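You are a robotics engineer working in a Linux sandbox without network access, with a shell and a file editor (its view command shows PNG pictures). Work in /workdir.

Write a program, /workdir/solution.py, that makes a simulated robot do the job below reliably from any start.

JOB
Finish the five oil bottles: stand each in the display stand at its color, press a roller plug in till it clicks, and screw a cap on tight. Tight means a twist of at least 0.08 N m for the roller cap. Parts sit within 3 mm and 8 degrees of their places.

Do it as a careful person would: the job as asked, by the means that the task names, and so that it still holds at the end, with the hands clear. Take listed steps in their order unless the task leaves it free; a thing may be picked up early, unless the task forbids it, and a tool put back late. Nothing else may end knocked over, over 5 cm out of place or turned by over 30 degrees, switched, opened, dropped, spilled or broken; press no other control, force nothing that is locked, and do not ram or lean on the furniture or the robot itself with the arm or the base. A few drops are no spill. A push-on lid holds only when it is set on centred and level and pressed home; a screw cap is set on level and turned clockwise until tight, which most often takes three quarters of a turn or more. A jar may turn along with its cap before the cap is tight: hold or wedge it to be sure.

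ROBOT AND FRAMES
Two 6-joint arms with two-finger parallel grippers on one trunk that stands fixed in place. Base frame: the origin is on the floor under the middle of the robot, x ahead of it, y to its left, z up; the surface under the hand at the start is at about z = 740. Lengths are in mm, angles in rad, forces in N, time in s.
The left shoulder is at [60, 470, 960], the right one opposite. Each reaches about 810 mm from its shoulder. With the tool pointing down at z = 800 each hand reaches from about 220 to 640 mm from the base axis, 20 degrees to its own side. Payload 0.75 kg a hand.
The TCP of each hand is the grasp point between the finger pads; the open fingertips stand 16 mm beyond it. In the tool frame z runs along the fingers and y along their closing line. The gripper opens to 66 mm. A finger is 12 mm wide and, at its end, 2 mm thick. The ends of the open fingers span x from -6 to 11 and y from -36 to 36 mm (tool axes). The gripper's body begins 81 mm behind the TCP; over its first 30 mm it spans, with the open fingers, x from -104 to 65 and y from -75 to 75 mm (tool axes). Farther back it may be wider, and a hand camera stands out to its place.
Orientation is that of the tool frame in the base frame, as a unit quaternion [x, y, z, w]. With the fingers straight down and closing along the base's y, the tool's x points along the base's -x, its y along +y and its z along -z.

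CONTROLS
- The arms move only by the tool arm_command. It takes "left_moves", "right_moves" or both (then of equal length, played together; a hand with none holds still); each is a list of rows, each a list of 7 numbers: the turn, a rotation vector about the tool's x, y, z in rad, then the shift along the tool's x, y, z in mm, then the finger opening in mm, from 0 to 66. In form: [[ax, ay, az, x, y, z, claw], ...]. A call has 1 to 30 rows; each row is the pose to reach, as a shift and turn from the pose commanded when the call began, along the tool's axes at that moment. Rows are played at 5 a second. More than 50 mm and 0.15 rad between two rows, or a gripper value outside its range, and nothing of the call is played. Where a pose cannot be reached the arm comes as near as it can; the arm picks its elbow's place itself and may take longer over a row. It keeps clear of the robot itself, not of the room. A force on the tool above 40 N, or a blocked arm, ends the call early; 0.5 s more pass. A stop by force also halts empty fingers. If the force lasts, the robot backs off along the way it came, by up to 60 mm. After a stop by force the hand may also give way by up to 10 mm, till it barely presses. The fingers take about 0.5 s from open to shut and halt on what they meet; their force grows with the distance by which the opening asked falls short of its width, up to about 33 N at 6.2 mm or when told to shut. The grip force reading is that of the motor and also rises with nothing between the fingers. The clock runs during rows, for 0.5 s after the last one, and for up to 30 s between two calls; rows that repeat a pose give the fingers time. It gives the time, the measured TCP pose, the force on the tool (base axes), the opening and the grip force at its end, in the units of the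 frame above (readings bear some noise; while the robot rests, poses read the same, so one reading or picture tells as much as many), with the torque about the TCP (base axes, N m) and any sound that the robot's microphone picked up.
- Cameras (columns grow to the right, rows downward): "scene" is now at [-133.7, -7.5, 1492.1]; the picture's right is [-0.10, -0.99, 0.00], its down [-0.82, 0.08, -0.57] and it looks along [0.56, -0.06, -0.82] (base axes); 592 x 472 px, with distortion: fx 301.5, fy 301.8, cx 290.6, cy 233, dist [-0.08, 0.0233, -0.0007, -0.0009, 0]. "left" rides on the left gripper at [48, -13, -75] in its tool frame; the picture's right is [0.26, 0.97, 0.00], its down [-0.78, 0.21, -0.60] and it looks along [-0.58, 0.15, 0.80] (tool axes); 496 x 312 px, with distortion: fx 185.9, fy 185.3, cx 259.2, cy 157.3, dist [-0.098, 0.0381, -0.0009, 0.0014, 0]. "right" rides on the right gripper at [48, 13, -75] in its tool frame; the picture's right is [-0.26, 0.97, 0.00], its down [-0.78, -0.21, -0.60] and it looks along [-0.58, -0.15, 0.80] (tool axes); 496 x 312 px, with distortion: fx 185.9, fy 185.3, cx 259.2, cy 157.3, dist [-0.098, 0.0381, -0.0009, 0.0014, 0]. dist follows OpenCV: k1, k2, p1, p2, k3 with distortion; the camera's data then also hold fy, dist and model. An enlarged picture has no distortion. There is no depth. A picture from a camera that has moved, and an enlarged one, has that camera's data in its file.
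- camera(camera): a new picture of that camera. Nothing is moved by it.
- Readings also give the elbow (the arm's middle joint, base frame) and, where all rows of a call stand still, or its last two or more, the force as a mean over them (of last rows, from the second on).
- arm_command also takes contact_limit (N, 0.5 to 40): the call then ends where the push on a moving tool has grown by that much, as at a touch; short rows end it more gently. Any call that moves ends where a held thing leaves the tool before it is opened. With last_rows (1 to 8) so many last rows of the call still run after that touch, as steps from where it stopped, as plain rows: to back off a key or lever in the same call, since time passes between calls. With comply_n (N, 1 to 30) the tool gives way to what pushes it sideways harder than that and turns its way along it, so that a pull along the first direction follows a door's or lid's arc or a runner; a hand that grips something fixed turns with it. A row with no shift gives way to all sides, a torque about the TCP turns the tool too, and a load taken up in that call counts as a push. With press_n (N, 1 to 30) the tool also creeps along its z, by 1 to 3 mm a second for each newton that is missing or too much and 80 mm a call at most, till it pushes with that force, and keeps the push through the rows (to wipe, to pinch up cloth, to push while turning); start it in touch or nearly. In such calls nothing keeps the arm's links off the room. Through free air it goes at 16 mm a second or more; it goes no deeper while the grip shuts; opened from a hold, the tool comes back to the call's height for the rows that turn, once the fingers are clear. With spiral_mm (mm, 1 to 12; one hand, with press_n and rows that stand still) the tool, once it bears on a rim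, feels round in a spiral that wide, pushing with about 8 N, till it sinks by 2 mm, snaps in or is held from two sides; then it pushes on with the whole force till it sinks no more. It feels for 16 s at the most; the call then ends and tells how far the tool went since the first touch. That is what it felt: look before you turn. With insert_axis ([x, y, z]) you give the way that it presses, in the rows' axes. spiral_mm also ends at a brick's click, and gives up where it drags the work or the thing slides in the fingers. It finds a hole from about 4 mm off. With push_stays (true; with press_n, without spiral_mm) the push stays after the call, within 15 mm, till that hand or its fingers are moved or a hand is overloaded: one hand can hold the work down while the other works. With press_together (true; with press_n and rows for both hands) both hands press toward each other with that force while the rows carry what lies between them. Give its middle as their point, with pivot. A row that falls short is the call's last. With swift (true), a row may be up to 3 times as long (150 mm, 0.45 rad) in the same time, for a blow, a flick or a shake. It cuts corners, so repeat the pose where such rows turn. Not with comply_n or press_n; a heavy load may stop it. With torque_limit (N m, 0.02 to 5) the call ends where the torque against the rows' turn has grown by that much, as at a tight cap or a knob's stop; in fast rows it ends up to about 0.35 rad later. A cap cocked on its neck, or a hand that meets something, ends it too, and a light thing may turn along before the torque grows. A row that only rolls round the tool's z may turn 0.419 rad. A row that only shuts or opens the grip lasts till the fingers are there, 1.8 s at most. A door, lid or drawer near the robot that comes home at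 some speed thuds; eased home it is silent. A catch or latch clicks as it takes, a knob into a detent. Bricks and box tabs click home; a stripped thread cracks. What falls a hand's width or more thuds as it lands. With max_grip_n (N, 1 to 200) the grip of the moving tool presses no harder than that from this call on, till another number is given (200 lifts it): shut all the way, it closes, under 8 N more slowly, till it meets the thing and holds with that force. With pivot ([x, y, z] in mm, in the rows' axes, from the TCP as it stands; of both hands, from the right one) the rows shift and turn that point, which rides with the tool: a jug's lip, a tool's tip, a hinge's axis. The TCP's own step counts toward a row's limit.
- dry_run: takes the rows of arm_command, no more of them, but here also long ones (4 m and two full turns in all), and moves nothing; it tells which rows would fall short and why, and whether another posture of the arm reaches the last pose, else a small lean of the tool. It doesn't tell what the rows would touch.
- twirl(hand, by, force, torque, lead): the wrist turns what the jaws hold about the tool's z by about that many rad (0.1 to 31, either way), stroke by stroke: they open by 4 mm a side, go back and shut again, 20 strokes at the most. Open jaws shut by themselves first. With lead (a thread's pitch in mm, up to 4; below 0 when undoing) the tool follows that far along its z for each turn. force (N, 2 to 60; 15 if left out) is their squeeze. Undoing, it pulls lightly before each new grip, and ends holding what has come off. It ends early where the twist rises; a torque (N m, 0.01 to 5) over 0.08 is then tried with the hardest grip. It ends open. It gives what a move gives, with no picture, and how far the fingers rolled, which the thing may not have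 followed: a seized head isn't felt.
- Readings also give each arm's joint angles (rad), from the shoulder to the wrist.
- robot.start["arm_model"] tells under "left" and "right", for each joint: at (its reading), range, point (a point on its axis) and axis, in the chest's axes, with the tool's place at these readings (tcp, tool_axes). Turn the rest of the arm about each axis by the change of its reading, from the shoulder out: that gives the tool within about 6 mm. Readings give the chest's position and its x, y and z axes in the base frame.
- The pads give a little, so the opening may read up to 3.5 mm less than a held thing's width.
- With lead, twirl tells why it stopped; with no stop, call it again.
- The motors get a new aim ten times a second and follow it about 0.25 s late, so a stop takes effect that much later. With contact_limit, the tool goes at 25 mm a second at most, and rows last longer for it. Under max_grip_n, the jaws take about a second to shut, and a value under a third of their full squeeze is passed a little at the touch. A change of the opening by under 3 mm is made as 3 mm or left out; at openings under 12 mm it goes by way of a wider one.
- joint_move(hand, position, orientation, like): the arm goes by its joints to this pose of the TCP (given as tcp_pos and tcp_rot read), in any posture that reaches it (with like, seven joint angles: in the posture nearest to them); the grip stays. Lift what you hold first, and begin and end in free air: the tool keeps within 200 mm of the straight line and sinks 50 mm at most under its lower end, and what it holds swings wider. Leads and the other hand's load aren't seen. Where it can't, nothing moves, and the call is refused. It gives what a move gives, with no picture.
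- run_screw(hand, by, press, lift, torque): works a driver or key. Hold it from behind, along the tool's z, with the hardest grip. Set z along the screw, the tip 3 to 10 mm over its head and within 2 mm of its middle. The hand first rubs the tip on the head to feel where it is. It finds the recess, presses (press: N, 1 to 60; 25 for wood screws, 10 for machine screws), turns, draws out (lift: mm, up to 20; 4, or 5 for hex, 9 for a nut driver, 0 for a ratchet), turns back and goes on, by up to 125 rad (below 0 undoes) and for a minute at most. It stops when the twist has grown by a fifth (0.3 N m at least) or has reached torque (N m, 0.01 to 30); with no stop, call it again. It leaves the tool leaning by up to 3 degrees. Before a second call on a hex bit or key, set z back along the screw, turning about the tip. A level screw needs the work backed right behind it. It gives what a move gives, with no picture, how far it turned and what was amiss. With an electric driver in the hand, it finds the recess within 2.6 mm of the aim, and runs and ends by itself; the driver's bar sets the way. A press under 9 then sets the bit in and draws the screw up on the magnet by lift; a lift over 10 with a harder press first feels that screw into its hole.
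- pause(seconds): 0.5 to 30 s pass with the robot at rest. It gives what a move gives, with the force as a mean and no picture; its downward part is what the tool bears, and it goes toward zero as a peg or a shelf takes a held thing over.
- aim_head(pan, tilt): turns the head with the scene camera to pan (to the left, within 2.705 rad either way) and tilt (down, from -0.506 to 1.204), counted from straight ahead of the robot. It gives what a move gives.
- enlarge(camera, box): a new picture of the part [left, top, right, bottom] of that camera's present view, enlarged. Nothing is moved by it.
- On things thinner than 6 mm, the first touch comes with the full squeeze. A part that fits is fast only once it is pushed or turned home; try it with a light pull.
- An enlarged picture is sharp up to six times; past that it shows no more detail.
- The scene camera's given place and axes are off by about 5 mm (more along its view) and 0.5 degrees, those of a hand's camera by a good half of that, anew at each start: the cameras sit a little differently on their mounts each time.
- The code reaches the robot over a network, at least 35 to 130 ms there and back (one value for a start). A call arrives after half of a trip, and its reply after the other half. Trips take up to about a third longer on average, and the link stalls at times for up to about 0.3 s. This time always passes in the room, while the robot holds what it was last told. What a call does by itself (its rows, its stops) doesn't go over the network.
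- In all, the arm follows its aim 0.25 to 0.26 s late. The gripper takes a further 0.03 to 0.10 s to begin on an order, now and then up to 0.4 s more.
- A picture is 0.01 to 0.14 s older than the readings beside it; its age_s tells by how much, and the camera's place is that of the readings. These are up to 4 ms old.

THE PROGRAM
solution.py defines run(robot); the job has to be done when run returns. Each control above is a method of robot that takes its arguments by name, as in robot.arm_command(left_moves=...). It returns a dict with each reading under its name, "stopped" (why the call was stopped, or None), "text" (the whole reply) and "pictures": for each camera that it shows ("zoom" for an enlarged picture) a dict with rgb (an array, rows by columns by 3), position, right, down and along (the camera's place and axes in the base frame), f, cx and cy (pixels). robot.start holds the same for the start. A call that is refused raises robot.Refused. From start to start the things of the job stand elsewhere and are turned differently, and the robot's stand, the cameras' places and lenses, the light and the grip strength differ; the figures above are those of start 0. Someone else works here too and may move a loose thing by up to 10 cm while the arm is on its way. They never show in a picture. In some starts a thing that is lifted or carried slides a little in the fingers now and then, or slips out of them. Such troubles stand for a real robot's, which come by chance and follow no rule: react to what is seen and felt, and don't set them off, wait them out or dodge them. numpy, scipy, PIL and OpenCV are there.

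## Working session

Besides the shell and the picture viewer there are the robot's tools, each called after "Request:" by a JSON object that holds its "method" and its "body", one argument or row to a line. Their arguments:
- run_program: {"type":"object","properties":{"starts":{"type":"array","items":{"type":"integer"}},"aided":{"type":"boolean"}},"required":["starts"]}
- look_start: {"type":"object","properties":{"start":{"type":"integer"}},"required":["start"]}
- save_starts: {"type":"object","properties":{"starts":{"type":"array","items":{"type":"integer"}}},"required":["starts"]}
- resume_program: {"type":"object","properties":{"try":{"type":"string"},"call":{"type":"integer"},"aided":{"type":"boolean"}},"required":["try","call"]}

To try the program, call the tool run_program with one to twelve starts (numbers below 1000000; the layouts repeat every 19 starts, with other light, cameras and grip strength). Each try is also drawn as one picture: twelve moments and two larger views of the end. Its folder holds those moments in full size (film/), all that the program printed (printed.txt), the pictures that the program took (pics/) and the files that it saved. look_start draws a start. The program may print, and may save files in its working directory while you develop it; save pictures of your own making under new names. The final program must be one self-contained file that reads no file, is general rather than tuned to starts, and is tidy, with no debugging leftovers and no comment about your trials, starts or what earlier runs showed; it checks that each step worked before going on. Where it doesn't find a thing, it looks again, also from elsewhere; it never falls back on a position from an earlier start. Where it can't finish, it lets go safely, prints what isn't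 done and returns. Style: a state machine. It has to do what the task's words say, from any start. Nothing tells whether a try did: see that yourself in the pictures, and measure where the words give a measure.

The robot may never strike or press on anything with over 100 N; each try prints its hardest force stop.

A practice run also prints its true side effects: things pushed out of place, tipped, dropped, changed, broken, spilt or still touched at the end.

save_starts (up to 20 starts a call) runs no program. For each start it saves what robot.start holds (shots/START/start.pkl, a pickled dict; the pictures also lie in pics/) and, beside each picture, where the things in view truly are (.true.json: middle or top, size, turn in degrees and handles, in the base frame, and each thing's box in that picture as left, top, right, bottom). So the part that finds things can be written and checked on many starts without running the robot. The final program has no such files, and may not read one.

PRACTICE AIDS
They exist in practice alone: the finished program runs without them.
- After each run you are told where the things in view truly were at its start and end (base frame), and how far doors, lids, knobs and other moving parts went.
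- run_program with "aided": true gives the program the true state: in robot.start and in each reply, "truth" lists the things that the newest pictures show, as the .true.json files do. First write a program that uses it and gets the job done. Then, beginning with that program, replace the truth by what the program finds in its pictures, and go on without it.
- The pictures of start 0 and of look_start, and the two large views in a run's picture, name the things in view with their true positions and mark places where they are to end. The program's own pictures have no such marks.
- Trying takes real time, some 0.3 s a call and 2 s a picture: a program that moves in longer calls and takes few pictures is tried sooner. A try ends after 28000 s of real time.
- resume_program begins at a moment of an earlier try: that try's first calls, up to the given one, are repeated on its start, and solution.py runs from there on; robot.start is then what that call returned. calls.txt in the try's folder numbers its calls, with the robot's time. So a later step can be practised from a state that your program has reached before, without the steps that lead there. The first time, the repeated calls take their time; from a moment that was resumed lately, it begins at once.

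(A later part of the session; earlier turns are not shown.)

```bash
cd /workdir && cat src/60_plan.py src/48_world.py
```

```text
# ---------------------------------------------------------------- planning

SPIN_STEP = 10 * DEG
SPINS = np.array([pose(rotation) for rotation in turn(2, np.arange(36) * SPIN_STEP)])
LEANS = np.array([0, 12, 24, 32, 40, 46, 51, 56, 61, 66]) * DEG
OTHER_LEANS = np.array([78, 90, 105, 120, 130, -50, -62, -76, -90]) * DEG
SKEWS = np.array([-25, 0, 25, 90, 155, 180, 205, 270]) * DEG
GAPS, GAP_COSTS = np.array([7.0, 4.5, 3.0, 1.7]), np.array([0.0, 0.04, 0.2, 0.7])
TOO_COSTLY = 15.0

Way = namedtuple("Way", "cost arm frame opening")
Move = namedtuple("Move", "cost thing place take shelf")


def side_grip(part, lean):
    """The tool's pose in a part's frame: leaning from its axis, with the camera toward its lower end."""
    height = part.hold + part.bite * abs(np.cos(lean)) + 5.5 * abs(np.sin(lean))
    return pose(facing(0, lean), height * UP) @ pose(None, part.bite * UP - FINGERTIP)


def all_grips(part):
    """Grips and their costs. Those in which a part can be fitted come first; the rest only serve to lay it elsewhere."""
    grips = [(side_grip(part, lean), 0.0) for lean in np.r_[LEANS, OTHER_LEANS]]
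    if part is not BOTTLE:
        grips += [(pose(facing(0, np.pi / 2) @ turn(2, skew), part.mark * UP) @ pose(None, [aside, 0, part.bite] - FINGERTIP),
                   0.1 + 0.8 * abs(np.sin(skew)) + 0.1 * abs(aside))
                  for skew, aside in grid(SKEWS, (-2.5, 0, 2.5))]
    return map(np.array, zip(*grips))


class Ways:
    """What it costs each arm to be at a thing, for each grip and each turn about the thing's axis."""

    def __init__(self, world, arms, thing, grips, lift=True):
        self.arms = arms
        self.frames = thing.frame @ SPINS @ grips[:, None]
        self.cost = np.full((len(arms),) + self.frames.shape[:2], np.inf)
        self.spans = np.zeros(self.frames.shape[:2] + (2,))
        usable = (abs(self.frames[..., 2, 1]) < 0.45) & (self.frames[..., 2, 2] < -0.3)
        rise = (SAFE_HEIGHT - apply(thing.frame, thing.shape.skin)[:, 2].min()) * UP
        for cost, arm in zip(self.cost, arms):
            cost[usable] = np.max([arm.kin.strain(*arm.cal.postures(shifted(self.frames[usable], shift)))
                                   for shift in (0, rise * lift)], 0)
        usable = self.cost.min(0) < TOO_COSTLY
        frames = self.frames[usable]

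        def crowding(points, easy, hard, pardon):
            points = points @ np.swapaxes(frames[:, :3, :3], 1, 2) + frames[:, None, :3, 3]
            free = np.minimum(world.clearance(points, thing), world.bench.above_floor(points + pardon * UP))
            return penalty(free.min(-1), easy, hard)

        across = frames[:, :3, 1] @ apply(thing.frame, thing.shape.skin).T + inv(frames)[:, 1, 3:]
        spans = np.array([across.max(1), -across.min(1)])
        fingers = np.array([crowding((FINGER + (span + GAPS[:, None])[..., None, None] * [0, 1, 0]) * [1, side, 1], 4, 1, 3.5)
                            for span, side in zip(spans, (1, -1))]) + GAP_COSTS[:, None]
        if thing.upright:
            fingers[:] = fingers.mean(0)
        self.spans[usable] = (spans + GAPS[fingers.argmin(1)]).T
        self.cost[:, usable] += (fingers.min(1).sum(0) + crowding(HAND, 16, 7, 0)
                                 + 4 * frames[:, 2, 1] ** 2 + 0.25 * (1 + frames[:, 2, 2]))
        for cost, arm in zip(self.cost, arms):
            for snag in arm.snags:
                cost += (norm((self.frames - snag)[..., :3, :3], axis=(2, 3)) < 0.5) & (norm((self.frames - snag)[..., :2, 3], axis=2) < 20)
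            for index in zip(*np.nonzero((cost < TOO_COSTLY) & (ROBOT_PLATE.distance(self.frames[..., :3, 3]) < 70))):
                cost[index] += penalty(arm.plate_room(self.frames[index], self.spans[index].sum() + 6), 7, 2)

    def best(self, arm=0, grip=0):
        spin = self.cost[arm, grip].argmin()
        frame, (first, second) = self.frames[grip, spin], self.spans[grip, spin]
        return Way(self.cost[arm, grip, spin], self.arms[arm], frame @ pose(None, [0, (first - second) / 2, 0]), first + second)


class Planner:
    def __init__(self, world, arms):
        self.world, self.arms = world, arms

    def remoteness(self, place):
        """Far holes are served first, since a hand must lean over the nearer ones to reach them."""
        return min(norm(self.world.bench.holes()[place.index] - arm.kin.shoulder) for arm in self.arms)

    def change(self, preferred):
        """The cost of changing arms."""
        return np.array([[0.15 * (arm is not preferred)] for arm in self.arms])

    def shelves(self, part):
        """Poses on free spots of the board in which a part can be put down for a new grip."""
        spots = apply(self.world.bench.board, grid(np.arange(-100, 101, 20), np.arange(-280, 281, 20), [0]))
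        crowding = penalty(self.world.clearance(spots + 8 * UP), 60, 30)
        left, right = (((norm(spots - arm.kin.shoulder, axis=1) - 500) / 200) ** 2 for arm in self.arms)
        for index in {np.argmin(crowding + stretch) for stretch in (left, right, np.maximum(left, right))}:
            if part is not PLUG:
                yield Thing(part, pose(None, spots[index]))
            for yaw in np.arange(0, 360, 30) * DEG:
                yield Thing(part, lying(part, spots[index] + part.width / 2 * UP, yaw))

    def move(self, pairs, preferred):
        """The cheapest move for one of the (thing, place) pairs: to its place, or to a shelf on the way."""
        part = pairs[0][0].shape
        grips, risks = all_grips(part)
        fitting = np.r_[penalty(LEANS, 34 * DEG, 14 * DEG) + penalty(LEANS, 52 * DEG, 68 * DEG),
                        np.full(len(grips) - len(LEANS), np.inf)]

        def ways(thing):
            return Ways(self.world, self.arms, thing, grips)

        takes = {thing: ways(thing) for thing, _ in pairs}
        fits = {place: ways(self.world.seated(place, part)).cost.min(2) + fitting for place in {place for _, place in pairs}}

        def option(thing, place, shelf, onward):
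            cost = takes[thing].cost.min(2) + risks + onward + self.change(preferred)
            take = takes[thing].best(*np.unravel_index(cost.argmin(), cost.shape))
            return Move(cost.min() + self.world.distrust(thing), thing, place, take, shelf)

        moves = [option(thing, place, None, fits[place]) for thing, place in pairs]
        if min(move.cost for move in moves) > 1.2:
            for shelf in self.shelves(part):
                there = ways(shelf).cost.min(2)
                moves += [option(thing, place, shelf, there + 1 + (there + fits[place]).min()) for thing, place in pairs]
        return min(moves, key=lambda move: move.cost - self.remoteness(move.place) / 50)

    def put(self, arm, goals):
        """The best of some goals for what an arm holds, and the way to be there."""
        grip = inv(arm.load.frame)[None]
        return min(((goal, Ways(self.world, [arm], goal, grip).best()) for goal in goals), key=lambda pair: pair[1].cost)

    def sweep(self, thing, steps, preferred):
        """The way to grip a seated thing that lets the hand go clockwise round it, and by what angle."""
        ways = Ways(self.world, self.arms, thing, np.array([side_grip(thing.shape, lean) for lean in LEANS]), lift=False)
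        worst = np.maximum.accumulate([np.roll(ways.cost, k, 2) for k in range(max(steps) + 1)])
        cost = np.array([worst[count] + self.change(preferred)[..., None] + 6 / (count + 1) for count in steps])
        index, arm, grip, spin = np.unravel_index(cost.argmin(), cost.shape)
        opening = ways.spans[grip, spin - np.arange(steps[index] + 1)].sum(1).min()
        return Way(cost.min(), self.arms[arm], ways.frames[grip, spin], opening), steps[index] * SPIN_STEP


# ------------------------------------------------------------ what is known

EMPTY, STANDING, PLUG_SET, PLUG_HOME, CAP_SET, TIGHT = range(6)
NEEDS = (BOTTLE, PLUG, PLUG, CAP, CAP, None)
LEFT_TO_DO = ("has no bottle", "has no plug", "has its plug not pressed home", "has no cap", "has its cap not tight")


class Place:
    """A hole of the stand and how far its bottle has got."""

    def __init__(self, index, colour):
        self.index, self.colour = index, colour
        self.stage = EMPTY
        self.shape = None
        self.gap = 0.0          # by which the plug or cap stands above its home
        self.clicked = False
        self.flush = 0          # how often in a row the plug was seen to sit flush
        self.wedged = False     # whether the cap has just been turned with the bottle wedged
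        self.tries = dict.fromkeys(PARTS, 0)

    def update(self, shape, gap):
        """Take in what a look has shown. A plug whose click was missed is home if it stays flush under three more presses."""
        self.flush = self.flush + 1 if shape is PLUGGED and gap < 1.2 else 0
        self.clicked &= shape is not BOTTLE
        tight = (self.stage == TIGHT and gap < 1) or (self.wedged and (gap < 0.15 or self.gap - 0.08 < gap < 0.6))
        self.shape, self.gap, self.wedged = shape, gap, False
        self.stage = {None: EMPTY, BOTTLE: STANDING, PLUGGED: PLUG_HOME if self.clicked or self.flush > 3 else PLUG_SET,
                      CAPPED: TIGHT if tight else CAP_SET}[shape]


class World:
    """The bench, the loose things on it and the places in the stand."""

    CONVINCING = {BOTTLE: 0.55, PLUG: 0.5, CAP: 0.62}

    def __init__(self, bench, colours):
        self.bench = bench
        self.places = [Place(index, colour) for index, colour in enumerate(colours)]
        self.loose, self.doubts = [], []

    def bottle(self, place):
        return Thing(place.shape, pose(None, self.bench.holes()[place.index]))

    def placed(self):
        return [self.bottle(place) for place in self.places if place.shape]

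    def suited(self, place):
        """The loose things that could be this place's next part."""
        return [thing for thing in self.loose if thing.shape is NEEDS[place.stage] and thing.place in (None, place.index)]

    def seated(self, place, part):
        return Thing(part, pose(None, self.bench.holes()[place.index] + part.seat * UP))

    def clearance(self, points, apart=None):
        """Distance from points to the nearest obstacle, save the table and what stands where the thing apart is."""
        things = [thing for thing in self.loose + self.placed() if not apart or thing.distance(apart.at(2)) > 0]
        solids = self.bench.blocks() + self.bench.surroundings() + tuple((np.eye(4), thing) for thing in things)
        flat, out = points.reshape(-1, 3), np.full(points.shape[:-1], 60.0)
        if len(flat):
            middle = flat.mean(0)
            extent = norm(flat - middle, axis=1).max()
            for frame, solid in solids:
                if solid.distance(apply(inv(frame), middle)) < extent + 10:
                    out = np.minimum(out, solid.distance(apply(inv(frame), points)))
        return out

    def observe(self, view, near):
        """Bring the loose things up to date with a picture."""
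        finder = Finder(view, self.bench, near)

        def plain(thing):
            return finder.exposed(thing) > 0.75 and view.scale(thing.centre) > 1.2

        for bottle in self.placed():
            finder.explain(bottle)
        seen = []
        for part in (BOTTLE, CAP, PLUG):
            for thing in sorted(self.candidates(finder, part), key=lambda found: -found.score):
                old = next((old for old in self.loose if old.shape is part and old not in seen
                            and thing.distance(old.centre) < 2), None)
                if thing.score + 0.05 * bool(old) > self.CONVINCING[part] and finder.exposed(thing) > 0.45:
                    if plain(thing) or not old or thing.score > old.score:
                        self.record(view, thing, old)
                    seen.append(old or thing)
                    finder.explain(thing)
        self.loose = seen + [old for old in self.loose if not plain(old) and all(thing.distance(old.centre) > 2 for thing in seen)]

    def candidates(self, finder, part):
        kinds = [(place.index, place.colour) for place in self.places if place.stage == EMPTY] if part is BOTTLE else [(None, None)]
        for index, colour in kinds:
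            for thing in finder.find(part, colour, [old for old in self.loose if old.shape is part and old.place == index]):
                if thing.score > self.CONVINCING[part] - 0.08:
                    thing.place, thing.score = index, (thing.score + self.measure(finder.view, thing, thorough=False)) / 2
                    yield thing

    def record(self, view, thing, old):
        """Merge a sighting with what was known of the same thing."""
        if thing.shape is CAP:
            thing.heading = cap_heading(view, self.bench, thing)
            thing.heading += 0.8 * old.heading * round(old.axis @ thing.axis) if old else 0
            if thing.heading < 0:
                thing.frame, thing.heading = thing.frame @ pose(turn(0, np.pi), CAP.length * UP), -thing.heading
        if old:
            vars(old).update(vars(thing))

    def doubt(self, thing):
        """Forget a thing that was not as it seemed, and trust what is seen there less from now on."""
        self.loose = [other for other in self.loose if other is not thing]
        self.doubts.append(thing.centre)

    def distrust(self, thing):
        return sum(thing.distance(spot) < 5 for spot in self.doubts) + penalty(thing.score - self.CONVINCING[thing.shape], 0.05, 0)

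    def measure(self, view, thing, thorough=True):
        """Fit a loose thing's pose closely; the share of its outline that was found."""
        spread = (0.5, 0.5, 2, 2, 0.7, 0.01) if thing.upright else (4, 2.5, 0.7, 2, 2, 0.01)
        thing.frame, fit = refine(view, self.bench, thing.shape, thing.frame, spread, thorough=thorough)
        return fit.share

    def examine(self, view, place):
        """Find out from a picture what stands in a place."""
        hole = self.bench.holes()[place.index]
        frame, body = refine(view, self.bench, BODY, pose(None, hole), (1, 1, 1.5, 1.5, 0.7, 0.01))
        spokes = turn(2, bearing(view.pose[:3, 3] - hole) + np.linspace(-1.1, 1.1, 12))[..., 0]

        def colours(radius, low, high):
            points = apply(frame, radius * spokes + np.linspace(low, high, 9)[:, None, None] * UP)
            return cv2.split(cv2.cvtColor(view.sample(view.project(points)).clip(0, 255) / 255, cv2.COLOR_RGB2HSV))

        hue, saturation, _ = colours(9, 28, 49)
        nearest = np.argmin([hue_gap(hue, other.colour[0]) for other in self.places], 0)
        if body.share < 0.52 or np.mean((nearest == place.index) & (saturation > 0.15)) < 0.55:
            place.update(None, 0.0)
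            return
        white = np.percentile(view.image.max(2), 90) / 255
        _, saturation, brightness = colours(-2.5, 68.5, 70)
        pale_mouth = np.median(brightness * (1 - saturation)) > 0.27 * white
        dark_crown = np.median(colours(-7, 78, 87)[2]) < 0.55 * white
        guesses = [(PLUGGED, 0), (PLUGGED, 3.6)] if pale_mouth else [(BOTTLE, 0)]
        guesses += [(CAPPED, gap) for gap in (0, 1.8, 3.6, 5.4, 7.2) if dark_crown]
        trials = [(shape, gap, refine(view, self.bench, shape, frame, (1.5, 1.5, 1.5, 1.5, 0.8, 1.5), gap, thorough=False)[1])
                  for shape, gap in guesses]
        shape, gap, fit = max(trials, key=lambda trial: trial[2].share + 0.15 * (trial[0] is CAPPED))
        place.update(shape, gap + fit.values[5])
```

```bash
cd /workdir && cat src/40_board.py src/45_things.py
```

```text
# ------------------------------------------------------ board, stand, racks

class Box:
    def __init__(self, low, high):
        self.low, self.high = np.array(low, float), np.array(high, float)

    def corners(self):
        return grid(*zip(self.low, self.high))

    def points(self, step):
        return grid(*(np.linspace(a, b, int((b - a) / step) + 2) for a, b in zip(self.low, self.high)))

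    def distance(self, points):
        excess = np.maximum(self.low - points, points - self.high)
        return norm(np.maximum(excess, 0), axis=-1) + np.minimum(excess.max(-1), 0)

    def screens(self, points, eye):
        """Whether the box stands between each point and the eye."""
        rays = eye - points + 1e-9
        near, far = (self.low + 0.3 - points) / rays, (self.high - 0.3 - points) / rays
        return np.maximum(np.minimum(near, far).max(-1), 0) < np.minimum(np.maximum(near, far).min(-1), 1)


def screened(solids, points, eye):
    return np.any([box.screens(apply(inv(frame), points), apply(inv(frame), eye)) for frame, box in solids], 0)


def rectangle_edges(low, high, height, step, brink):
    """Rows of place, tangent and whether a side face lies below."""
    corners = np.array([[low[0], low[1], height], [high[0], low[1], height],
                        [high[0], high[1], height], [low[0], high[1], height]])
    rows = []
    for a, b in zip(corners, np.roll(corners, -1, 0)):
        count = int(norm(b - a) / step)
        rows.extend([*(a + (b - a) * (k + 0.5) / count), *unit(b - a), brink] for k in range(count))
    return np.array(rows)


class Block(Box):
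    """A wooden block with a row of five holes, in the board's frame (z = 0 on its top)."""

    def __init__(self, centre, half, top, row, pitch, radius, floor):
        super().__init__([*np.subtract(centre, half), 0], [*np.add(centre, half), top])
        self.top = top
        self.holes = np.array([[row, centre[1] + k * pitch, floor] for k in range(-2, 3)], float)
        rims = [[*([x, y, top] + radius * spoke[:, 0]), *spoke[:, 1], False]
                for x, y, _ in self.holes for spoke in turn(2, np.arange(16) * np.pi / 8)]
        self.edges = np.r_[rectangle_edges(self.low, self.high, top, 5.5, True), rims]


TABLE_TOP = 740.0
BOARD = Box((-140, -320, -9), (140, 320, 0))
STAND = Block((45, 0), (36, 122), 26.3, 52.8, 47, 10.4, 8.0)
BOTTLE_RACK = Block((-70, 179), (21, 121), 14.0, -70, 48, 10.7, 4.0)
PLUG_RACK = Block((-85, -180), (15, 110.5), 10.0, -85, 45, 5.5, 4.0)
PATCHES = np.array([[24.0, y, STAND.top] for y in STAND.holes[:, 1]])
PATCH_HALF = np.array([8.7, 16.5, 0])
BOARD_EDGES = np.r_[rectangle_edges(BOARD.low, BOARD.high, -1.5, 7, True), BOTTLE_RACK.edges, PLUG_RACK.edges]
STAND_EDGES = np.concatenate([STAND.edges] + [rectangle_edges(patch - PATCH_HALF, patch + PATCH_HALF, STAND.top, 4, False)
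                                              for patch in PATCHES])
WORKTOP = Box((-205, -560, -50), (280, 560, 200))
LEAFLET, LEAFLET_FOOT = Box((0, -232, 0), (30, 232, 320)), pose(turn(1, 25 * DEG), [205, 0, -9])
TOWEL = Box((215, -620, -9), (480, -320, 45))
WALL = Box((-900, -900, -750), (900, -635, 1500))
ROBOT_PLATE = Box((-240, -600, 700), (182, 600, 835))


def slide(view, edges, frame, shifts):
    """The pose, slid from a frame by about one of some (x, y, turn), in which edges meet the picture's; or None."""
    field, relative = view.grain(1.2), inv(view.pose) @ frame

    def score(batch):
        turns = np.swapaxes(turn(2, batch[:, 2]), 1, 2)
        points = edges[:, :3] @ turns + batch[:, None] * [1, 1, 0]
        pixels, normals = view.trace(apply(relative, points), edges[:, 3:6] @ turns @ relative[:3, :3].T)
        return ((view.lookup(field, pixels) * doubled(normals)).sum(2) * (0.3 + edges[:, 6])).mean(1)

    for size in (3, 1, 0.3, 0):
        scores = np.concatenate([score(batch) for batch in np.array_split(shifts, len(shifts) // 1000 + 1)])
        best = shifts[np.argsort(-scores)[:12]]
        shifts = (best[:, None] + grid(*[np.arange(-2, 3)] * 3) * size * [1, 1, 0.2 * DEG]).reshape(-1, 3)
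    return frame @ planar(*best[0]) if scores.max() > 0.3 else None


class Bench:
    """The board with its racks, the landmark that every camera is measured against, and the loose stand on it."""

    SLIDE = np.diag([1.0, 1.0, 0.008]) ** 2

    def __init__(self, board):
        self.board, self.stand = board, board

    @classmethod
    def find(cls, view):
        """Search a picture for the board; None if it does not show."""
        board = slide(view, np.r_[BOARD_EDGES, STAND_EDGES][::3], pose(None, (TABLE_TOP - BOARD.low[2]) * UP),
                      grid(np.arange(240, 700, 10.0), np.arange(-350, 351, 10.0), np.arange(-24, 25, 3) * DEG))
        return None if board is None else cls(board)

    def follow(self, view):
        """Allow for the board or the stand having been shoved."""
        def moved(old, edges, least, most):
            edges = edges[~self.screens(apply(old, edges[:, :3]), view.pose[:3, 3])]
            new = slide(view, edges, old, grid(*[np.arange(-most, most + 1, 4)] * 2, np.arange(-9, 10) * DEG))
            return old if new is None or norm(apply(new - old, edges[:, :3]), axis=1).mean() < least else new

        self.board, self.stand = moved(self.board, BOARD_EDGES, 2.5, 36), moved(self.stand, STAND_EDGES, 3.5, 104)

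    def blocks(self):
        return (self.stand, STAND), (self.board, BOTTLE_RACK), (self.board, PLUG_RACK)

    def surroundings(self):
        return (np.eye(4), ROBOT_PLATE), (self.board @ LEAFLET_FOOT, LEAFLET), (self.board, TOWEL), (self.board, WALL)

    def holes(self):
        return apply(self.stand, STAND.holes)

    def floor(self, point):
        """Height of the board or the table under a point."""
        over = BOARD.distance(apply(inv(self.board), point) * [1, 1, 0]) <= 0
        return self.board[2, 3] + np.where(over, 0, BOARD.low[2])

    def above_floor(self, points):
        """Distance from points to the board or the table."""
        local = apply(inv(self.board), points)
        return np.minimum(BOARD.distance(local), local[..., 2] - BOARD.low[2])

    def screens(self, points, eye):
        return screened(self.blocks() + self.surroundings()[:1], points, eye)

    def moved_stand(self, values):
        return self.stand @ planar(*values[6:])

    def fit(self, view, guess, spread, reaches=(7, 5, 3, 2, 2)):
        """Match the outline: six values move the camera from the guess, three more move the stand."""
        edges = np.r_[BOARD_EDGES, STAND_EDGES]
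        on_stand = np.arange(len(edges))[:, None] >= len(BOARD_EDGES)

        def seen(x, points):
            back = inv(guess @ to_pose(x))
            return np.where(on_stand, apply(back @ self.moved_stand(x), points), apply(back @ self.board, points))

        def outline(x):
            camera = guess @ to_pose(x)
            points = seen(x, edges[:, :3])
            tangents = seen(x, edges[:, :3] + edges[:, 3:6]) - points
            pixels, normals = view.trace(points, tangents)
            side_shows = (points * np.cross(tangents, camera[2, :3])).sum(1) * edges[:, 6] < 0
            keep = (points[:, 2] > 15) & view.shows(pixels) & ~side_shows
            keep &= ~self.screens(apply(camera, points), camera[:3, 3])
            return normals[keep], lambda values: view.lens(seen(values, edges[:, :3])[keep])

        return view.match(outline, block_diag(spread, self.SLIDE), reaches)

    def camera_information(self, fit):
        """What a fit tells of the camera, wherever the stand may have slid."""
        camera, both, stand = fit.information[:6, :6], fit.information[:6, 6:], fit.information[6:, 6:]
        return camera - both @ np.linalg.solve(stand + inv(self.SLIDE), both.T)

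    def guesses(self, view, span, pivot):
        """Camera poses, turned by up to span, under which the outline best meets the picture's edges."""
        edges = np.r_[BOARD_EDGES, STAND_EDGES][::2]
        relative, centre = inv(view.pose) @ self.board, pivot * UP
        points = apply(relative, edges[:, :3])
        pixels, normals = view.trace(points, edges[:, 3:6] @ relative[:3, :3].T)
        keep = (points[:, 2] > 15) & view.shows(pixels)
        field, wanted, local = view.grain(1.5), doubled(normals[keep]), points[keep] - centre
        steps = np.linspace(-span, span, 27)
        turns = grid(steps, steps, steps[1::2])
        matrices = Rotation.from_rotvec(turns).as_matrix()
        score = np.concatenate([(view.lookup(field, view.lens(local @ batch + centre)) * wanted).sum((1, 2))
                                for batch in np.array_split(matrices, 20)])
        for _ in range(6):
            best = score.argmax()
            yield view.pose @ about(centre, matrices[best])
            score[norm(turns - turns[best], axis=1) < span / 3.5] = -np.inf


# ------------------------------------------------------ bottles, plugs, caps

class Shape:
    """A solid of revolution about z, which starts at its lower end."""

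    def __init__(self, profile, rings, cuts=(), joint=np.inf):
        self.joint = joint
        self.radii, self.heights = np.array(profile, float).T
        self.rings = np.array(rings, float)
        self.radius, self.length = self.radii.max(), self.heights[-1]
        levels = np.unique(np.r_[self.heights, cuts, np.arange(0, self.length, 4)])
        spokes = turn(2, np.arange(20) * np.pi / 10)[:, None, :, 0]
        self.skin = (spokes * self.girth(levels)[:, None] + levels[:, None] * UP).reshape(-1, 3)
        self.pieces = [(self.skin[:, 2] >= low) & (self.skin[:, 2] <= high)
                       for low, high in zip((0, *cuts), (*cuts, self.length))]

    def girth(self, heights):
        return np.interp(heights, self.heights, self.radii, 0, 0)

    def outline(self, eye, step):
        """Points and tangents of the edges that show from an eye."""
        heights = np.arange(step / 2, self.length, step)
        radii, slope = self.girth(heights), (self.girth(heights + 0.01) - self.girth(heights)) / 0.01
        cosine = (radii + slope * (eye[2] - heights)) / max(norm(eye[:2]), 1e-6)
        graze = np.arctan2(eye[1], eye[0]) + np.arccos(np.clip(cosine, -1, 1)) * [[1], [-1]]
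        spokes = turn(2, graze)[..., 0]
        sides = np.c_[spokes * radii[:, None] + heights[:, None] * UP, spokes * slope[:, None] + UP]
        rows = [sides[:, (abs(cosine) < 1) & (abs(slope) < 2)].reshape(-1, 6)]
        for radius, height in self.rings:
            spokes = turn(2, np.arange(0, 2 * np.pi, step / radius))
            rows.append(np.c_[spokes[..., 0] * radius + height * UP, spokes[..., 1]])
        rows = np.concatenate(rows)
        sight = rows[:, :3] + unit(eye - rows[:, :3]) * np.geomspace(0.6, self.length, 14)[:, None, None]
        covered = (norm(sight[..., :2], axis=2) < self.girth(sight[..., 2]) - 0.06).any(0)
        return rows[~covered, :3], unit(rows[~covered, 3:])


class Part(Shape):
    """A shape that is handled.

    mark: height of its most telling spot; width: where it is gripped; hold: the lowest height that the
    fingers may cover; bite: how far they reach past the axis; seat and rim: heights over the floor of the
    stand's hole at which it comes to rest, and which it must clear on its way there.
    """

    def __init__(self, name, profile, rings, cuts, mark, width, hold, bite, seat, rim):
        super().__init__(profile, rings, cuts)
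        self.name, self.mark, self.width = name, mark, width
        self.hold, self.bite, self.seat, self.rim = hold, bite, seat, rim


LABEL = (24.0, 52.2)
GLASS, GLASS_RINGS = [(9.3, 0), (10, 1), (10, 54)], [(9.6, 0.1), (10, LABEL[0]), (10, LABEL[1])]
NECK = [(7.4, 57.3), (7.5, 65), (7.2, 66), (7.2, 68.99)]
ROLLER = np.array([(7.45, 0), (7.45, 1.5), (6.95, 1.51), (6.95, 10.5), (5.3, 12.4), (4.6, 12.41), (3.4, 14.2), (1.8, 15.2), (0.3, 15.6)])
ROLLER_RINGS = ROLLER[[0, 1, 3, 4]]
SLEEVE, SLEEVE_RINGS = np.array([(10.6, 0), (10.6, 31), (9.8, 32)]), np.array([(10.6, 0), (10.3, 31.7)])
BOTTLE = Part("bottle", GLASS + NECK, GLASS_RINGS + [(7.1, 69)], LABEL + (57.3,),
              mark=38, width=20, hold=36, bite=7, seat=0, rim=18.5)
PLUG = Part("plug", [(4.6, 0), (5.25, 0.8), (5.25, 7.69), *ROLLER + (0, 7.7)], [(4.8, 0.1), *ROLLER_RINGS + (0, 7.7)], (7.69, 9.21),
            mark=12, width=14, hold=10.3, bite=4, seat=65.5, rim=69)
CAP = Part("cap", SLEEVE, SLEEVE_RINGS, (), mark=16, width=21.2, hold=17, bite=7, seat=62, rim=84.6)
PARTS = (BOTTLE, PLUG, CAP)
BODY = Shape(GLASS, GLASS_RINGS)
PLUGGED = Shape([*GLASS, *NECK, *ROLLER + (0, 69)], [*GLASS_RINGS, *ROLLER_RINGS + (0, 69)], joint=69)
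CAPPED = Shape([*GLASS, (8, 56.49), *SLEEVE + (0, 56.5)], [*GLASS_RINGS, *SLEEVE_RINGS + (0, 56.5)], joint=56.5)


class Thing:
    """A bottle, plug or cap and what is known of it."""

    def __init__(self, shape, frame):
        self.shape, self.frame = shape, frame
        self.score = 0.0
        self.place = None       # of a bottle: the index of its colour
        self.heading = 0.0      # of a cap: how surely its axis points to the closed end

    @property
    def axis(self):
        return self.frame[:3, 2]

    @property
    def centre(self):
        return self.at(self.shape.length / 2)

    @property
    def upright(self):
        return abs(self.axis[2]) > 0.7

    def at(self, height):
        return self.frame[:3, 3] + np.multiply.outer(height, self.axis)

    def distance(self, points):
        local = apply(inv(self.frame), points)
        half = self.shape.length / 2
        excess = np.stack([norm(local[..., :2], axis=-1) - self.shape.radius, abs(local[..., 2] - half) - half], -1)
        return norm(np.maximum(excess, 0), axis=-1) + np.minimum(excess.max(-1), 0)


def lying(shape, centre, yaw):
    """The frame of a thing on its side; its x points down."""
    rotation = turn(2, yaw) @ turn(1, np.pi / 2)
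    return pose(rotation, centre - rotation[:, 2] * shape.length / 2)


def visible_edges(view, bench, shape, frame, step):
    """The edge points of a thing that show: in its own frame, as pixels, their normals, and their share."""
    eye = view.pose[:3, 3]
    points, tangents = shape.outline(apply(inv(frame), eye), step)
    relative = inv(view.pose) @ frame
    pixels, normals = view.trace(apply(relative, points), tangents @ relative[:3, :3].T)
    keep = view.shows(pixels) & ~bench.screens(apply(frame, points), eye)
    return points[keep], pixels[keep], normals[keep], keep.mean()


def refine(view, bench, shape, frame, spread, gap=0.0, thorough=True):
    """Fit a thing's pose to a picture; if thorough, also starting from poses round about.

    spread is that of two turns (in degrees) and three shifts in its own frame, and of the gap at its joint.
    """
    middle = pose(None, UP * shape.length / 2)

    def moved(x):
        return frame @ middle @ to_pose(np.insert(x, 2, 0)) @ inv(middle)

    def outline(x):
        points, _, normals, _ = visible_edges(view, bench, shape, moved(x), shape.radius / 10)
        rise = (points[:, 2:] >= shape.joint) * UP
        return normals, lambda values: view.project(apply(moved(values), points + (gap + values[5]) * rise))

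    scale = view.scale(frame[:3, 3])
    reaches = np.geomspace(max(2.5 * scale, 3), max(0.6 * scale, 2), 5)
    spread = np.diag(np.multiply(spread, [DEG, DEG, 1, 1, 1, 1]) ** 2)
    steps = 2.7 * turn(2, np.arange(6 * thorough) * np.pi / 3)[..., 0] @ view.pose[:3, :3].T @ frame[:3, :3]
    fits = [view.match(outline, spread, reaches, faint=6, start=np.r_[0, 0, step, 0]) for step in [np.zeros(3), *steps]]
    fit = max(fits, key=lambda fit: fit.share + 0.03 * (fit is fits[0]))
    return moved(fit.values), fit
```

```bash
cd /workdir && cat src/47_find.py; cat dev/trace.py; cat dev/ed.py; cat sum.sh
```

```text
def hue_gap(a, b):
    return abs((np.subtract(a, b) + 180) % 360 - 180)


def patch_colours(view, bench):
    """Hue and saturation of the stand's five colour patches."""
    spots = PATCHES[:, None] + grid([-0.5, 0, 0.5], np.linspace(-0.7, 0.7, 7), [0]) * PATCH_HALF
    colours = np.median(view.sample(view.project(apply(bench.stand, spots))), axis=1)
    return cv2.cvtColor(colours[None] / 255, cv2.COLOR_RGB2HSV)[0, :, :2]


class Finder:
    """Finds bottles, plugs and caps in one picture by matching their silhouettes to maps of their colours."""

    def __init__(self, view, bench, near):
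        self.view, self.bench, self.scale = view, bench, view.scale(near)
        smooth = cv2.GaussianBlur(view.image, (0, 0), max(0.4 * self.scale, 0.6))
        self.hue, self.saturation, self.value = cv2.split(cv2.cvtColor(smooth / 255, cv2.COLOR_RGB2HSV))
        _, green, blue = cv2.split(smooth)
        size = int(40 * self.scale) | 1
        around = cv2.blur(cv2.morphologyEx(green, cv2.MORPH_CLOSE, np.ones((size, size))), (size, size))
        self.light = green / np.maximum(around, 0.6 * np.percentile(green, 90) + 1)
        self.blueness = (blue - green) / (blue + green + 1)
        ground = view.on_plane(np.dstack(np.meshgrid(*(np.linspace(0, side, 120) for side in view.size))), TABLE_TOP)
        covered = screened(bench.surroundings(), ground, view.pose[:3, 3]) | (WORKTOP.distance(apply(inv(bench.board), ground)) > 0)
        self.unseen = view.hidden | cv2.resize(cv2.dilate(covered.astype(np.uint8), np.ones((3, 3))), view.size)
        self.patches = np.zeros_like(view.hidden)
        for patch in PATCHES:
            fill(self.patches, view.project(apply(bench.stand, Box(patch - PATCH_HALF * 1.15, patch + PATCH_HALF * 1.15).corners())), 1)
        self.lines = self.sharp_edges()

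    def sharp_edges(self):
        """For eight directions, a map of where an edge runs that is too sharp for a shadow."""
        logs, blur = np.log(self.view.image + 30), max(0.3 * self.scale, 0.7)
        fine, coarse = (np.stack(np.gradient(cv2.GaussianBlur(logs, (0, 0), size), axis=(1, 0)), -1)
                        for size in (blur, 3.5 * blur))
        strength = ramp(norm(fine, axis=(2, 3)) - 1.15 * norm(coarse, axis=(2, 3)), 0.002 / blur, 0.012 / blur)
        direction = unit(doubled(fine).sum(2))
        disc = cv2.getStructuringElement(cv2.MORPH_ELLIPSE, (int(max(1.2 * self.scale, 2)) | 1,) * 2)
        return np.dstack([cv2.GaussianBlur(cv2.dilate(strength * ramp(direction @ wanted, 0.55, 0.85), disc), (0, 0), blur)
                          for wanted in turn(2, np.arange(8) * np.pi / 4)[:, :2, 0]])

    def outlined(self, shape, frame, shifts):
        """The share of a thing's outline that lies on edges, for each shift in the picture."""
        _, pixels, normals, share = visible_edges(self.view, self.bench, shape, frame, shape.radius / 4)
        if share < 0.3:
            return np.zeros(shifts.shape[:-1])
        bins = np.rint(np.arctan2(normals[:, 1], normals[:, 0]) * 8 / np.pi).astype(int) % 8
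        index = np.clip(np.rint(pixels + shifts[..., None, :]), 0, self.view.size - 1).astype(int)
        return self.lines[index[..., 1], index[..., 0], bins].mean(-1) * min(1, 0.4 + 0.75 * share)

    def paint(self, shape, colour):
        """Maps of where a thing's first and second colour show."""
        dark = ramp(self.light, 0.58, 0.36)
        if shape is CAP:
            return np.dstack([dark * ramp(self.saturation * ramp(self.value, 0.05, 0.2), 0.6, 0.45)] * 2)
        if shape is PLUG:
            floor = np.percentile(self.blueness[self.light > 0.5], 30)
            return np.dstack([np.maximum(self.blueness - floor, 0) * ramp(self.light, 0.35, 0.55)
                              * ramp(self.blueness, 0.09, 0.06) * (1 - self.patches)] * 2)
        woody = ramp(hue_gap(colour[0], 40), 50, 25)
        tint = (ramp(hue_gap(self.hue, colour[0]) * (1 + woody), 40, 24) * ramp(self.value, 0.12, 0.2) * ramp(self.light, 0.08, 0.16)
                * ramp(self.saturation - 0.35 * woody, 0.2, 0.3) * (1 - self.patches))
        return np.dstack([tint, dark * (1 - tint * ramp(self.light, 0.15, 0.25))])

    def seeds(self, shape, paint):
        """Pixels at which a blob of the paint has about the thing's size, the clearest first."""
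        size = 0.55 * shape.radius * self.scale
        blob = cv2.GaussianBlur(paint, (0, 0), size) - cv2.GaussianBlur(paint, (0, 0), 2.5 * size)
        peaks = (blob == cv2.dilate(blob, np.ones((int(4 * size) | 1,) * 2))) & (blob > (0.006 if shape is PLUG else 0.12))
        pixels = np.argwhere(peaks)[np.argsort(-blob[peaks]), ::-1].astype(float)
        return pixels[self.view.lookup(self.unseen, pixels) == 0]

    def resting(self, shape, pixel, yaw):
        """The frame in which a thing rests with its mark on this pixel; yaw None stands it up."""
        rise = shape.mark if yaw is None else shape.width / 2
        view, bench = self.view, self.bench
        point = view.on_plane(pixel, bench.floor(view.on_plane(pixel, bench.board[2, 3] + rise)) + rise)
        for frame, block in bench.blocks():
            sunk, above = (view.on_plane(pixel, frame[2, 3] + z + rise) for z in (block.holes[0, 2], block.top))
            if yaw is None and shape is not CAP and norm((apply(frame, block.holes) - sunk)[:, :2], axis=1).min() < 5:
                point = sunk
            elif block.distance(apply(inv(frame), above) - (rise + 3) * UP) < -2 > \
                    block.distance(apply(inv(frame), point) - (rise - 3) * UP) - shape.radius / 2:
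                point = above
        rotation = np.eye(3) if yaw is None else turn(2, yaw) @ turn(1, np.pi / 2)
        return pose(rotation, point - shape.mark * rotation[:, 2])

    def precarious(self, thing):
        """Whether a thing would be perched on a block, or a plug balanced on its stem."""
        foot = thing.at(0) if thing.upright else thing.centre - UP * thing.shape.width / 2
        rise = foot[2] - self.bench.floor(foot)
        return rise > 10 or (thing.shape is PLUG and thing.upright and rise < 2)

    def hulls(self, shape, frame):
        """The picture's polygons for the convex pieces of a thing."""
        points = apply(frame, shape.skin)
        pixels, shown = self.view.project(points), ~self.bench.screens(points, self.view.pose[:3, 3])
        return [pixels[piece & shown] for piece in shape.pieces]

    def fit(self, shape, seed, paint):
        """The resting pose whose silhouette best covers the paint about a seed."""
        cell = self.view.scale(self.resting(shape, seed, 0.0)[:3, 3]) * shape.radius / 10
        half, slack = int(8 * shape.length / shape.radius) + 4, 12
        steps = np.arange(-half - slack, half + slack + 1) * cell
        window = seed + np.dstack(np.meshgrid(steps, steps))
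        valid = (self.view.shows(window, 0) & (self.view.lookup(self.unseen, window) == 0)).astype(np.float32)
        seen = self.view.sample(window, paint)
        if shape is PLUG:
            away = norm(window - seed, axis=2) / cell
            low, high = np.percentile(seen[away > 20], 70), np.percentile(seen[away < 8], 70)
            seen = ramp((seen - low) / max(high - low, 0.015), 0.2, 0.75)
        seen = np.clip(seen, 0, 1) * valid[..., None]

        def tally(image, template):
            return cv2.matchTemplate(image, template.astype(np.float32), cv2.TM_CCORR)

        def trial(yaw, pixel):
            zones = np.zeros((2 * half + 1,) * 2, np.uint8)
            frame = self.resting(shape, pixel, yaw)
            pieces = list(enumerate(self.hulls(shape, frame)))
            for k, hull in pieces[::1 if frame[:3, 2] @ (self.view.pose[:3, 3] - frame[:3, 3]) > shape.mark else -1]:
                fill(zones, (hull - pixel) / cell + half, 1 if k == 1 else 2)
            body = (zones > 0).astype(np.uint8)
            covered = tally(seen, np.dstack([zones == 1, zones == 2]))
            spilt = tally(seen.max(2), cv2.dilate(body, np.ones((7, 7))) - body)
            overlap = covered / (np.maximum(tally(valid, body), 0.8 * body.sum()) + spilt + 10)
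            scores = 0.4 * overlap + 0.6 * self.outlined(shape, frame, window[half:-half, half:-half] - pixel)
            if self.precarious(Thing(shape, frame)):
                scores -= 0.08
            return scores.max(), seed + (np.array(cv2.minMaxLoc(scores)[3]) - slack) * cell, yaw

        def best(trials, count):
            return sorted(trials, key=lambda result: -result[0])[:count]

        rough = best([trial(yaw, seed) for yaw in np.arange(0, 180 if shape is CAP else 360, 15) * DEG], 3)
        trials = [trial(yaw + change, pixel) for _, pixel, yaw in rough for change in np.arange(-5, 6, 5) * DEG]
        score, pixel, yaw = best(trials + [trial(None, trial(None, seed)[1])], 1)[0]
        thing = Thing(shape, self.resting(shape, pixel, yaw))
        thing.score = score
        return thing

    def find(self, shape, colour, known):
        """Candidates where the paint suggests a thing, and where one is known to be."""
        paint = self.paint(shape, colour)
        seeds = list(self.seeds(shape, paint[..., 0])[:3 if shape is BOTTLE else 8])
        seeds += [self.view.project(thing.at(shape.mark)) for thing in known if self.exposed(thing) > 0.5]
        return [self.fit(shape, seed, paint) for seed in seeds]

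    def exposed(self, thing):
        """The share of a thing that would show in the part of the picture not yet explained."""
        points = apply(thing.frame, thing.shape.skin)
        pixels = self.view.project(points)
        screens = self.bench.screens(points, self.view.pose[:3, 3])
        return np.mean(self.view.shows(pixels) * (self.view.lookup(self.unseen, pixels) == 0) * (1 - 0.5 * screens))

    def explain(self, thing):
        """Take a thing's pixels out of the search for others."""
        for hull in self.hulls(thing.shape, thing.frame):
            fill(self.unseen, hull, 1)


def cap_heading(view, bench, cap):
    """Evidence that a cap's axis points to its closed end: the open end shows a rim round a darker hollow."""
    eye = view.pose[:3, 3]
    slant = unit(eye - cap.centre) @ cap.axis
    radii = np.r_[np.linspace(1, 7.8, 8), 9.7]
    spokes = turn(2, np.arange(24) * np.pi / 12)[..., 0]
    face = apply(cap.frame, radii[:, None, None] * spokes + (slant > 0) * CAP.length * UP)
    shown = view.shows(view.project(face)) & ~bench.screens(face, eye)
    if abs(slant) < 0.3 or shown.mean() < 0.8:
        return 0.0
    shade = np.log(view.sample(view.project(face)).mean(2).clip(0) + 8)
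    inside, rim = shade[:-1][shown[:-1]], shade[-1][shown[-1]]
    hollow = np.ptp(np.percentile(inside, [10, 90])) + np.median(rim) - np.median(inside)
    return slant * np.clip((0.65 - hollow) / 0.3, -1, 1)
import pickle, time, traceback, io, base64, zlib
np.set_printoptions(precision=1,suppress=True,linewidth=220,floatmode='fixed')
OUT=open('out.txt','w')
RB=[None]
def P(*a): print('%4d'%RB[0].n,*a,file=OUT,flush=True)
_SH={'BODY':BODY,'BOTTLE':BOTTLE,'PLUG':PLUG,'CAP':CAP,'PLUGGED':PLUGGED,'CAPPED':CAPPED}
def shname(s): return [k for k,v in _SH.items() if v is s][0]
class Pk(pickle.Pickler):
    def persistent_id(self,o):
        if isinstance(o,Shape): return shname(o)
        if isinstance(o,type) and globals().get(o.__name__) is o and o is not Rotation: return o.__name__
        if o is RB[0]: return 'ROBOT'
class Up(pickle.Unpickler):
    def persistent_load(self,k): return RB[0] if k=='ROBOT' else globals()[k]
def dumps(o):
    f=io.BytesIO(); Pk(f).dump(o); return zlib.compress(f.getvalue())
def loads(b): return Up(io.BytesIO(zlib.decompress(b))).load()
View.__getstate__=lambda s:{k:v for k,v in vars(s).items() if k!='image'}
class Logged:
    def __init__(self, robot):
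        self._r=robot; self.start=robot.start; self.Refused=robot.Refused; self.n=0; self.truth=[]; self.t=0; self.board=None
        self._f=open('log.pkl','wb'); self._put('start',{},robot.start)
    def _put(self,name,kw,r):
        d={k:v for k,v in r.items() if k!='pictures'}
        d['pictures']={c:{k:v for k,v in p.items() if k!='rgb'} for c,p in r.get('pictures',{}).items()}
        pickle.dump((self.n,name,kw,d),self._f); self._f.flush()
    def note(self,tag,**kw):
        pickle.dump((self.n,'note:'+tag,dumps(kw),{}),self._f); self._f.flush()
    def __getattr__(self,name):
        def call(**kw):
            self.n+=1
            try: r=getattr(self._r,name)(**kw)
            except self.Refused as e:
                self._put(name,kw,{'refused':str(e)}); raise
            if r.get('pictures'): self.truth=r.get('truth',[])
            for t in r.get('truth',[])+self.start.get('truth',[]):
                if self.board is None and ('stand' in t['name'] or 'board' in t['name']): self.board=planar(t['centre'][0]-45*('stand' in t['name']),t['centre'][1],0,749)
            if self.board is not None and J[0] and J[0].bench and OFF[0] is None: OFF[0]=self.board@inv(J[0].bench.board)
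            self.t=r.get('time_s',self.t)
            if name=='arm_command':
                x=' | '.join(l for l in r['text'].split('\n') if not l.startswith(('left_','right_','chest','head','time_s','truth','left joints','right joints','stops so far')))
                if x.strip(): P('      !',x[:260])
            self._put(name,kw,r); return r
        return call
def err(shape,frame,gap=0):
    part={PLUGGED:BOTTLE,CAPPED:BOTTLE}.get(shape,shape); c=Thing(part,frame).centre
    ts=[t for t in RB[0].truth if t['name'].endswith(part.name)]
    if not ts or not J[0].bench or OFF[0] is None: return ''
    c=apply(OFF[0],c); t=min(ts,key=lambda t:norm(c-t['centre']))
    return 'err %s tilt %d/%.0f'%(c-t['centre'],t['tilt'],np.arccos(np.clip(frame[2,2],-1,1))/DEG)
J=[None]; OFF=[None]
def wrapm(cls,name,after,before=None):
    f=getattr(cls,name)
    def g(*a,**k):
        if before: before(*a,**k)
        r=f(*a,**k); after(r,*a,**k); return r
    g.__name__=name; setattr(cls,name,g)
wrapm(View,'__init__',lambda r,s,p:setattr(s,'n',RB[0].n if RB[0] else 0))
def desc(t): return '%s%s %d,%d%s %.2f%s'%(t.shape.name[0],'' if t.place is None else t.place,*t.centre[:2],'S' if t.axis[2]>.7 else 'U' if t.upright else 'L%d'%(bearing(t.axis)/DEG),t.score,'/%.1f'%t.heading if t.shape is CAP else '')
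def _ob(w,v,near,*a): RB[0].note('observe',world=w,view=v,near=near); w._was={t:desc(t) for t in w.loose}
def _oa(r,w,v,near,*a):
    was=w._was; del w._was
    P('   obs',*[('=' if t in was else '+')+desc(t)+';' for t in w.loose if was.get(t)!=desc(t)],*['-'+d+';' for t,d in was.items() if t not in w.loose])
def install():
    global refine,seek
    wrapm(World,'observe',_oa,_ob)
    wrapm(World,'examine',lambda r,w,v,p:P('   examine',p.index,'stage',p.stage,'gap %.1f'%p.gap,stack(w,p)),lambda w,v,p:RB[0].note('examine',world=w,view=v,index=p.index))
    def traced(f):
      def g(view,bench,shape,frame,spread,*a,**k):
        import sys
        F,fit=f(view,bench,shape,frame,spread,*a,**k); who=sys._getframe(1).f_code.co_name
        if who=='measure': who=sys._getframe(2).f_code.co_name
        if who in('grasp','check_load','seat'):
            RB[0].note(who,view=view,bench=bench,shape=shape,frame=frame,result=F,spread=spread,reach=2.5)
            P('   fit',who,'share %.2f/%d'%(fit.share,fit.matches),fit.values[:2]/DEG,(inv(frame)@F)[:3,3],err(shape,F))
        return F,fit
      return g
    refine=traced(refine)
    wrapm(Arm,'locate',lambda r,a,b:None if r else P('   no locate'),lambda a,b:RB[0].note('locate',arm=a,bench=b) if len(a.cal.sightings)<8 else None)
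    wrapm(Bench,'follow',lambda r,b,v:P('   follow',*[to_twist(inv(o)@n)[[3,4,2]]*[1,1,57] for o,n in zip(vars(b).pop('_o'),(b.board,b.stand))]),lambda b,v:vars(b).update(_o=(b.board,b.stand)))
    wrapm(Arm,'press',lambda r,a,*f:P('   press',r,'sank %s'%((a.tool-a._t0)[:3,3]),'steps',RB[0].n-a._n0-1),lambda a,*f:vars(a).update(_t0=a.tool,_n0=RB[0].n))
    wrapm(Arm,'line',lambda r,a,F,sp,*c:P('      line',(a.tool-F)[:3,3]) if sp<26 else None)
    wrapm(Arm,'lead',lambda r,a,q,h:vars(a).update(_lead=(q,np.clip(h,-1,1),r)))
    def lagnote(r,a,aims,*c,**k):
        if len(aims) and aims[-1] is a._lead[2]: RB[0].note('lag',side=a.side,goal=a._lead[0],heading=a._lead[1],aim=aims[-1],q=a.q,q0=a._q0,w=a.kin.weight(a.q),rows=len(aims),load=bool(a.load))
    wrapm(Arm,'play',lagnote,lambda a,*c,**k:vars(a).update(_q0=a.q))
    for name in [k for k in STATES if hasattr(Job,k)]:
        def mk(name,f):
            def g(j):
                RB[0].note('state',name=name,job=j,off=OFF[0]) if name not in('choose',) else None
                x=''
                if name in('approach','grasp'):
                    m=j.move; x='%s -> %s %s cost %.1f lean %.0f skew %.0f open %.0f'%(desc(m.thing),'shelf '+desc(m.shelf) if m.shelf else m.place.index,m.take.arm.side,m.cost,np.arccos(-m.take.frame[:3,2]@m.thing.axis)/DEG,np.arcsin(np.clip(m.take.frame[:3,1]@m.thing.axis,-1,1))/DEG,m.take.opening)
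                if name=='carry': x='opening %.1f'%j.arm.opening
                if name!='choose': P(name.upper(),'t%d'%RB[0].t,x)
                if STOP and STOP(j,name): return None
                try: r=f(j)
                except (Trouble,RB[0].Refused) as e: P('TROUBLE',e); raise
                if name=='prepare':
                    P('   board',j.bench.board[:3,3],[p.colour[0].round() for p in j.world.places])
                if name=='calibrate': [P('   cal',len(a.cal.sightings),a.cal.values[:6]/DEG,a.cal.values[9:15]) for a in j.arms]
                if name in('screw','tighten'): P('   by',j.arm.side,'lean %.0f cost %.1f open %.0f'%(np.arccos(-j.way.frame[2,2])/DEG,j.way.cost,j.way.opening))
                return r
            g.__name__=name; return g
        setattr(Job,name,mk(name,getattr(Job,name)))
def stack(w,p):
    if OFF[0] is None: return ''
    h=apply(OFF[0],w.bench.holes()[p.index]); ts={t['name'].split()[-1]:t for t in RB[0].truth if norm(h[:2]-t['centre'][:2])<15 or 'stand' in t['name']}
    return ' '.join('%s %s t%d'%(k,(np.array(t['centre'])-(0 if k=='stand' else h*[1,1,0])),t['tilt']) for k,t in ts.items())+(' rel %d'%((ts['cap']['yaw']-ts['bottle']['yaw']+180)%360-180) if 'cap' in ts and 'bottle' in ts else '')
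STATES='prepare calibrate survey search choose approach grasp carry shelve insert check press_home screw tighten review recover finish'.split()
STOP=None; RESUME=None
def run(robot):
    RB[0]=robot=Logged(robot); install(); t0=time.process_time()
    try:
        if RESUME:
            d=loads(base64.b64decode(RESUME)); j=J[0]=d['job']; OFF[0]=d['off']
            j.prepare=getattr(j,d['name']); st=j.prepare
            def first():
                del j.prepare; return st
            j.prepare=first; j.run()
        else:
            J[0]=Job(robot); J[0].run()
    except Exception: P(traceback.format_exc()); raise
    P('END',[p.stage for p in J[0].world.places],'t%d cpu %d'%(robot.t,time.process_time()-t0))
def sub(f,a,b):
    import glob
    f=glob.glob('/workdir/src/'+f+'*.py')[0] if '/' not in f else f
    s=open(f).read(); assert s.count(a)==1,(f,a,s.count(a)); open(f,'w').write(s.replace(a,b))
def between(f,a,b,new):
    import glob
    f=glob.glob('/workdir/src/'+f+'*.py')[0] if '/' not in f else f
    s=open(f).read(); assert s.count(a)==1,(f,a,s.count(a)); i=s.index(a); j=s.index(b,i+1) if b else len(s); open(f,'w').write(s[:i]+new+s[j:])
#!/bin/bash
# compact state trail of runs
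for d in "$@"; do echo -n "${d##*start}: "; awk '$2~/^[A-Z_]+$/{s=$2; if(s=="GRASP")printf "G%s%s ",$4,($8=="shelf"?"*":""); else if(s=="TROUBLE")printf "!%s ",$1; else if(s=="APPROACH")printf "a"; else if(s=="SURVEY")printf "SV "; else if(s=="SEARCH")printf "SEARCH "; else if(s=="SCREW")printf "s"; else if(s=="TIGHTEN")printf "t "; else if(s=="PRESS_HOME")printf "PH ";else if(s=="REVIEW")printf "R "; else if(s=="END")printf "%s",$0}' $d/out.txt; echo; done
```

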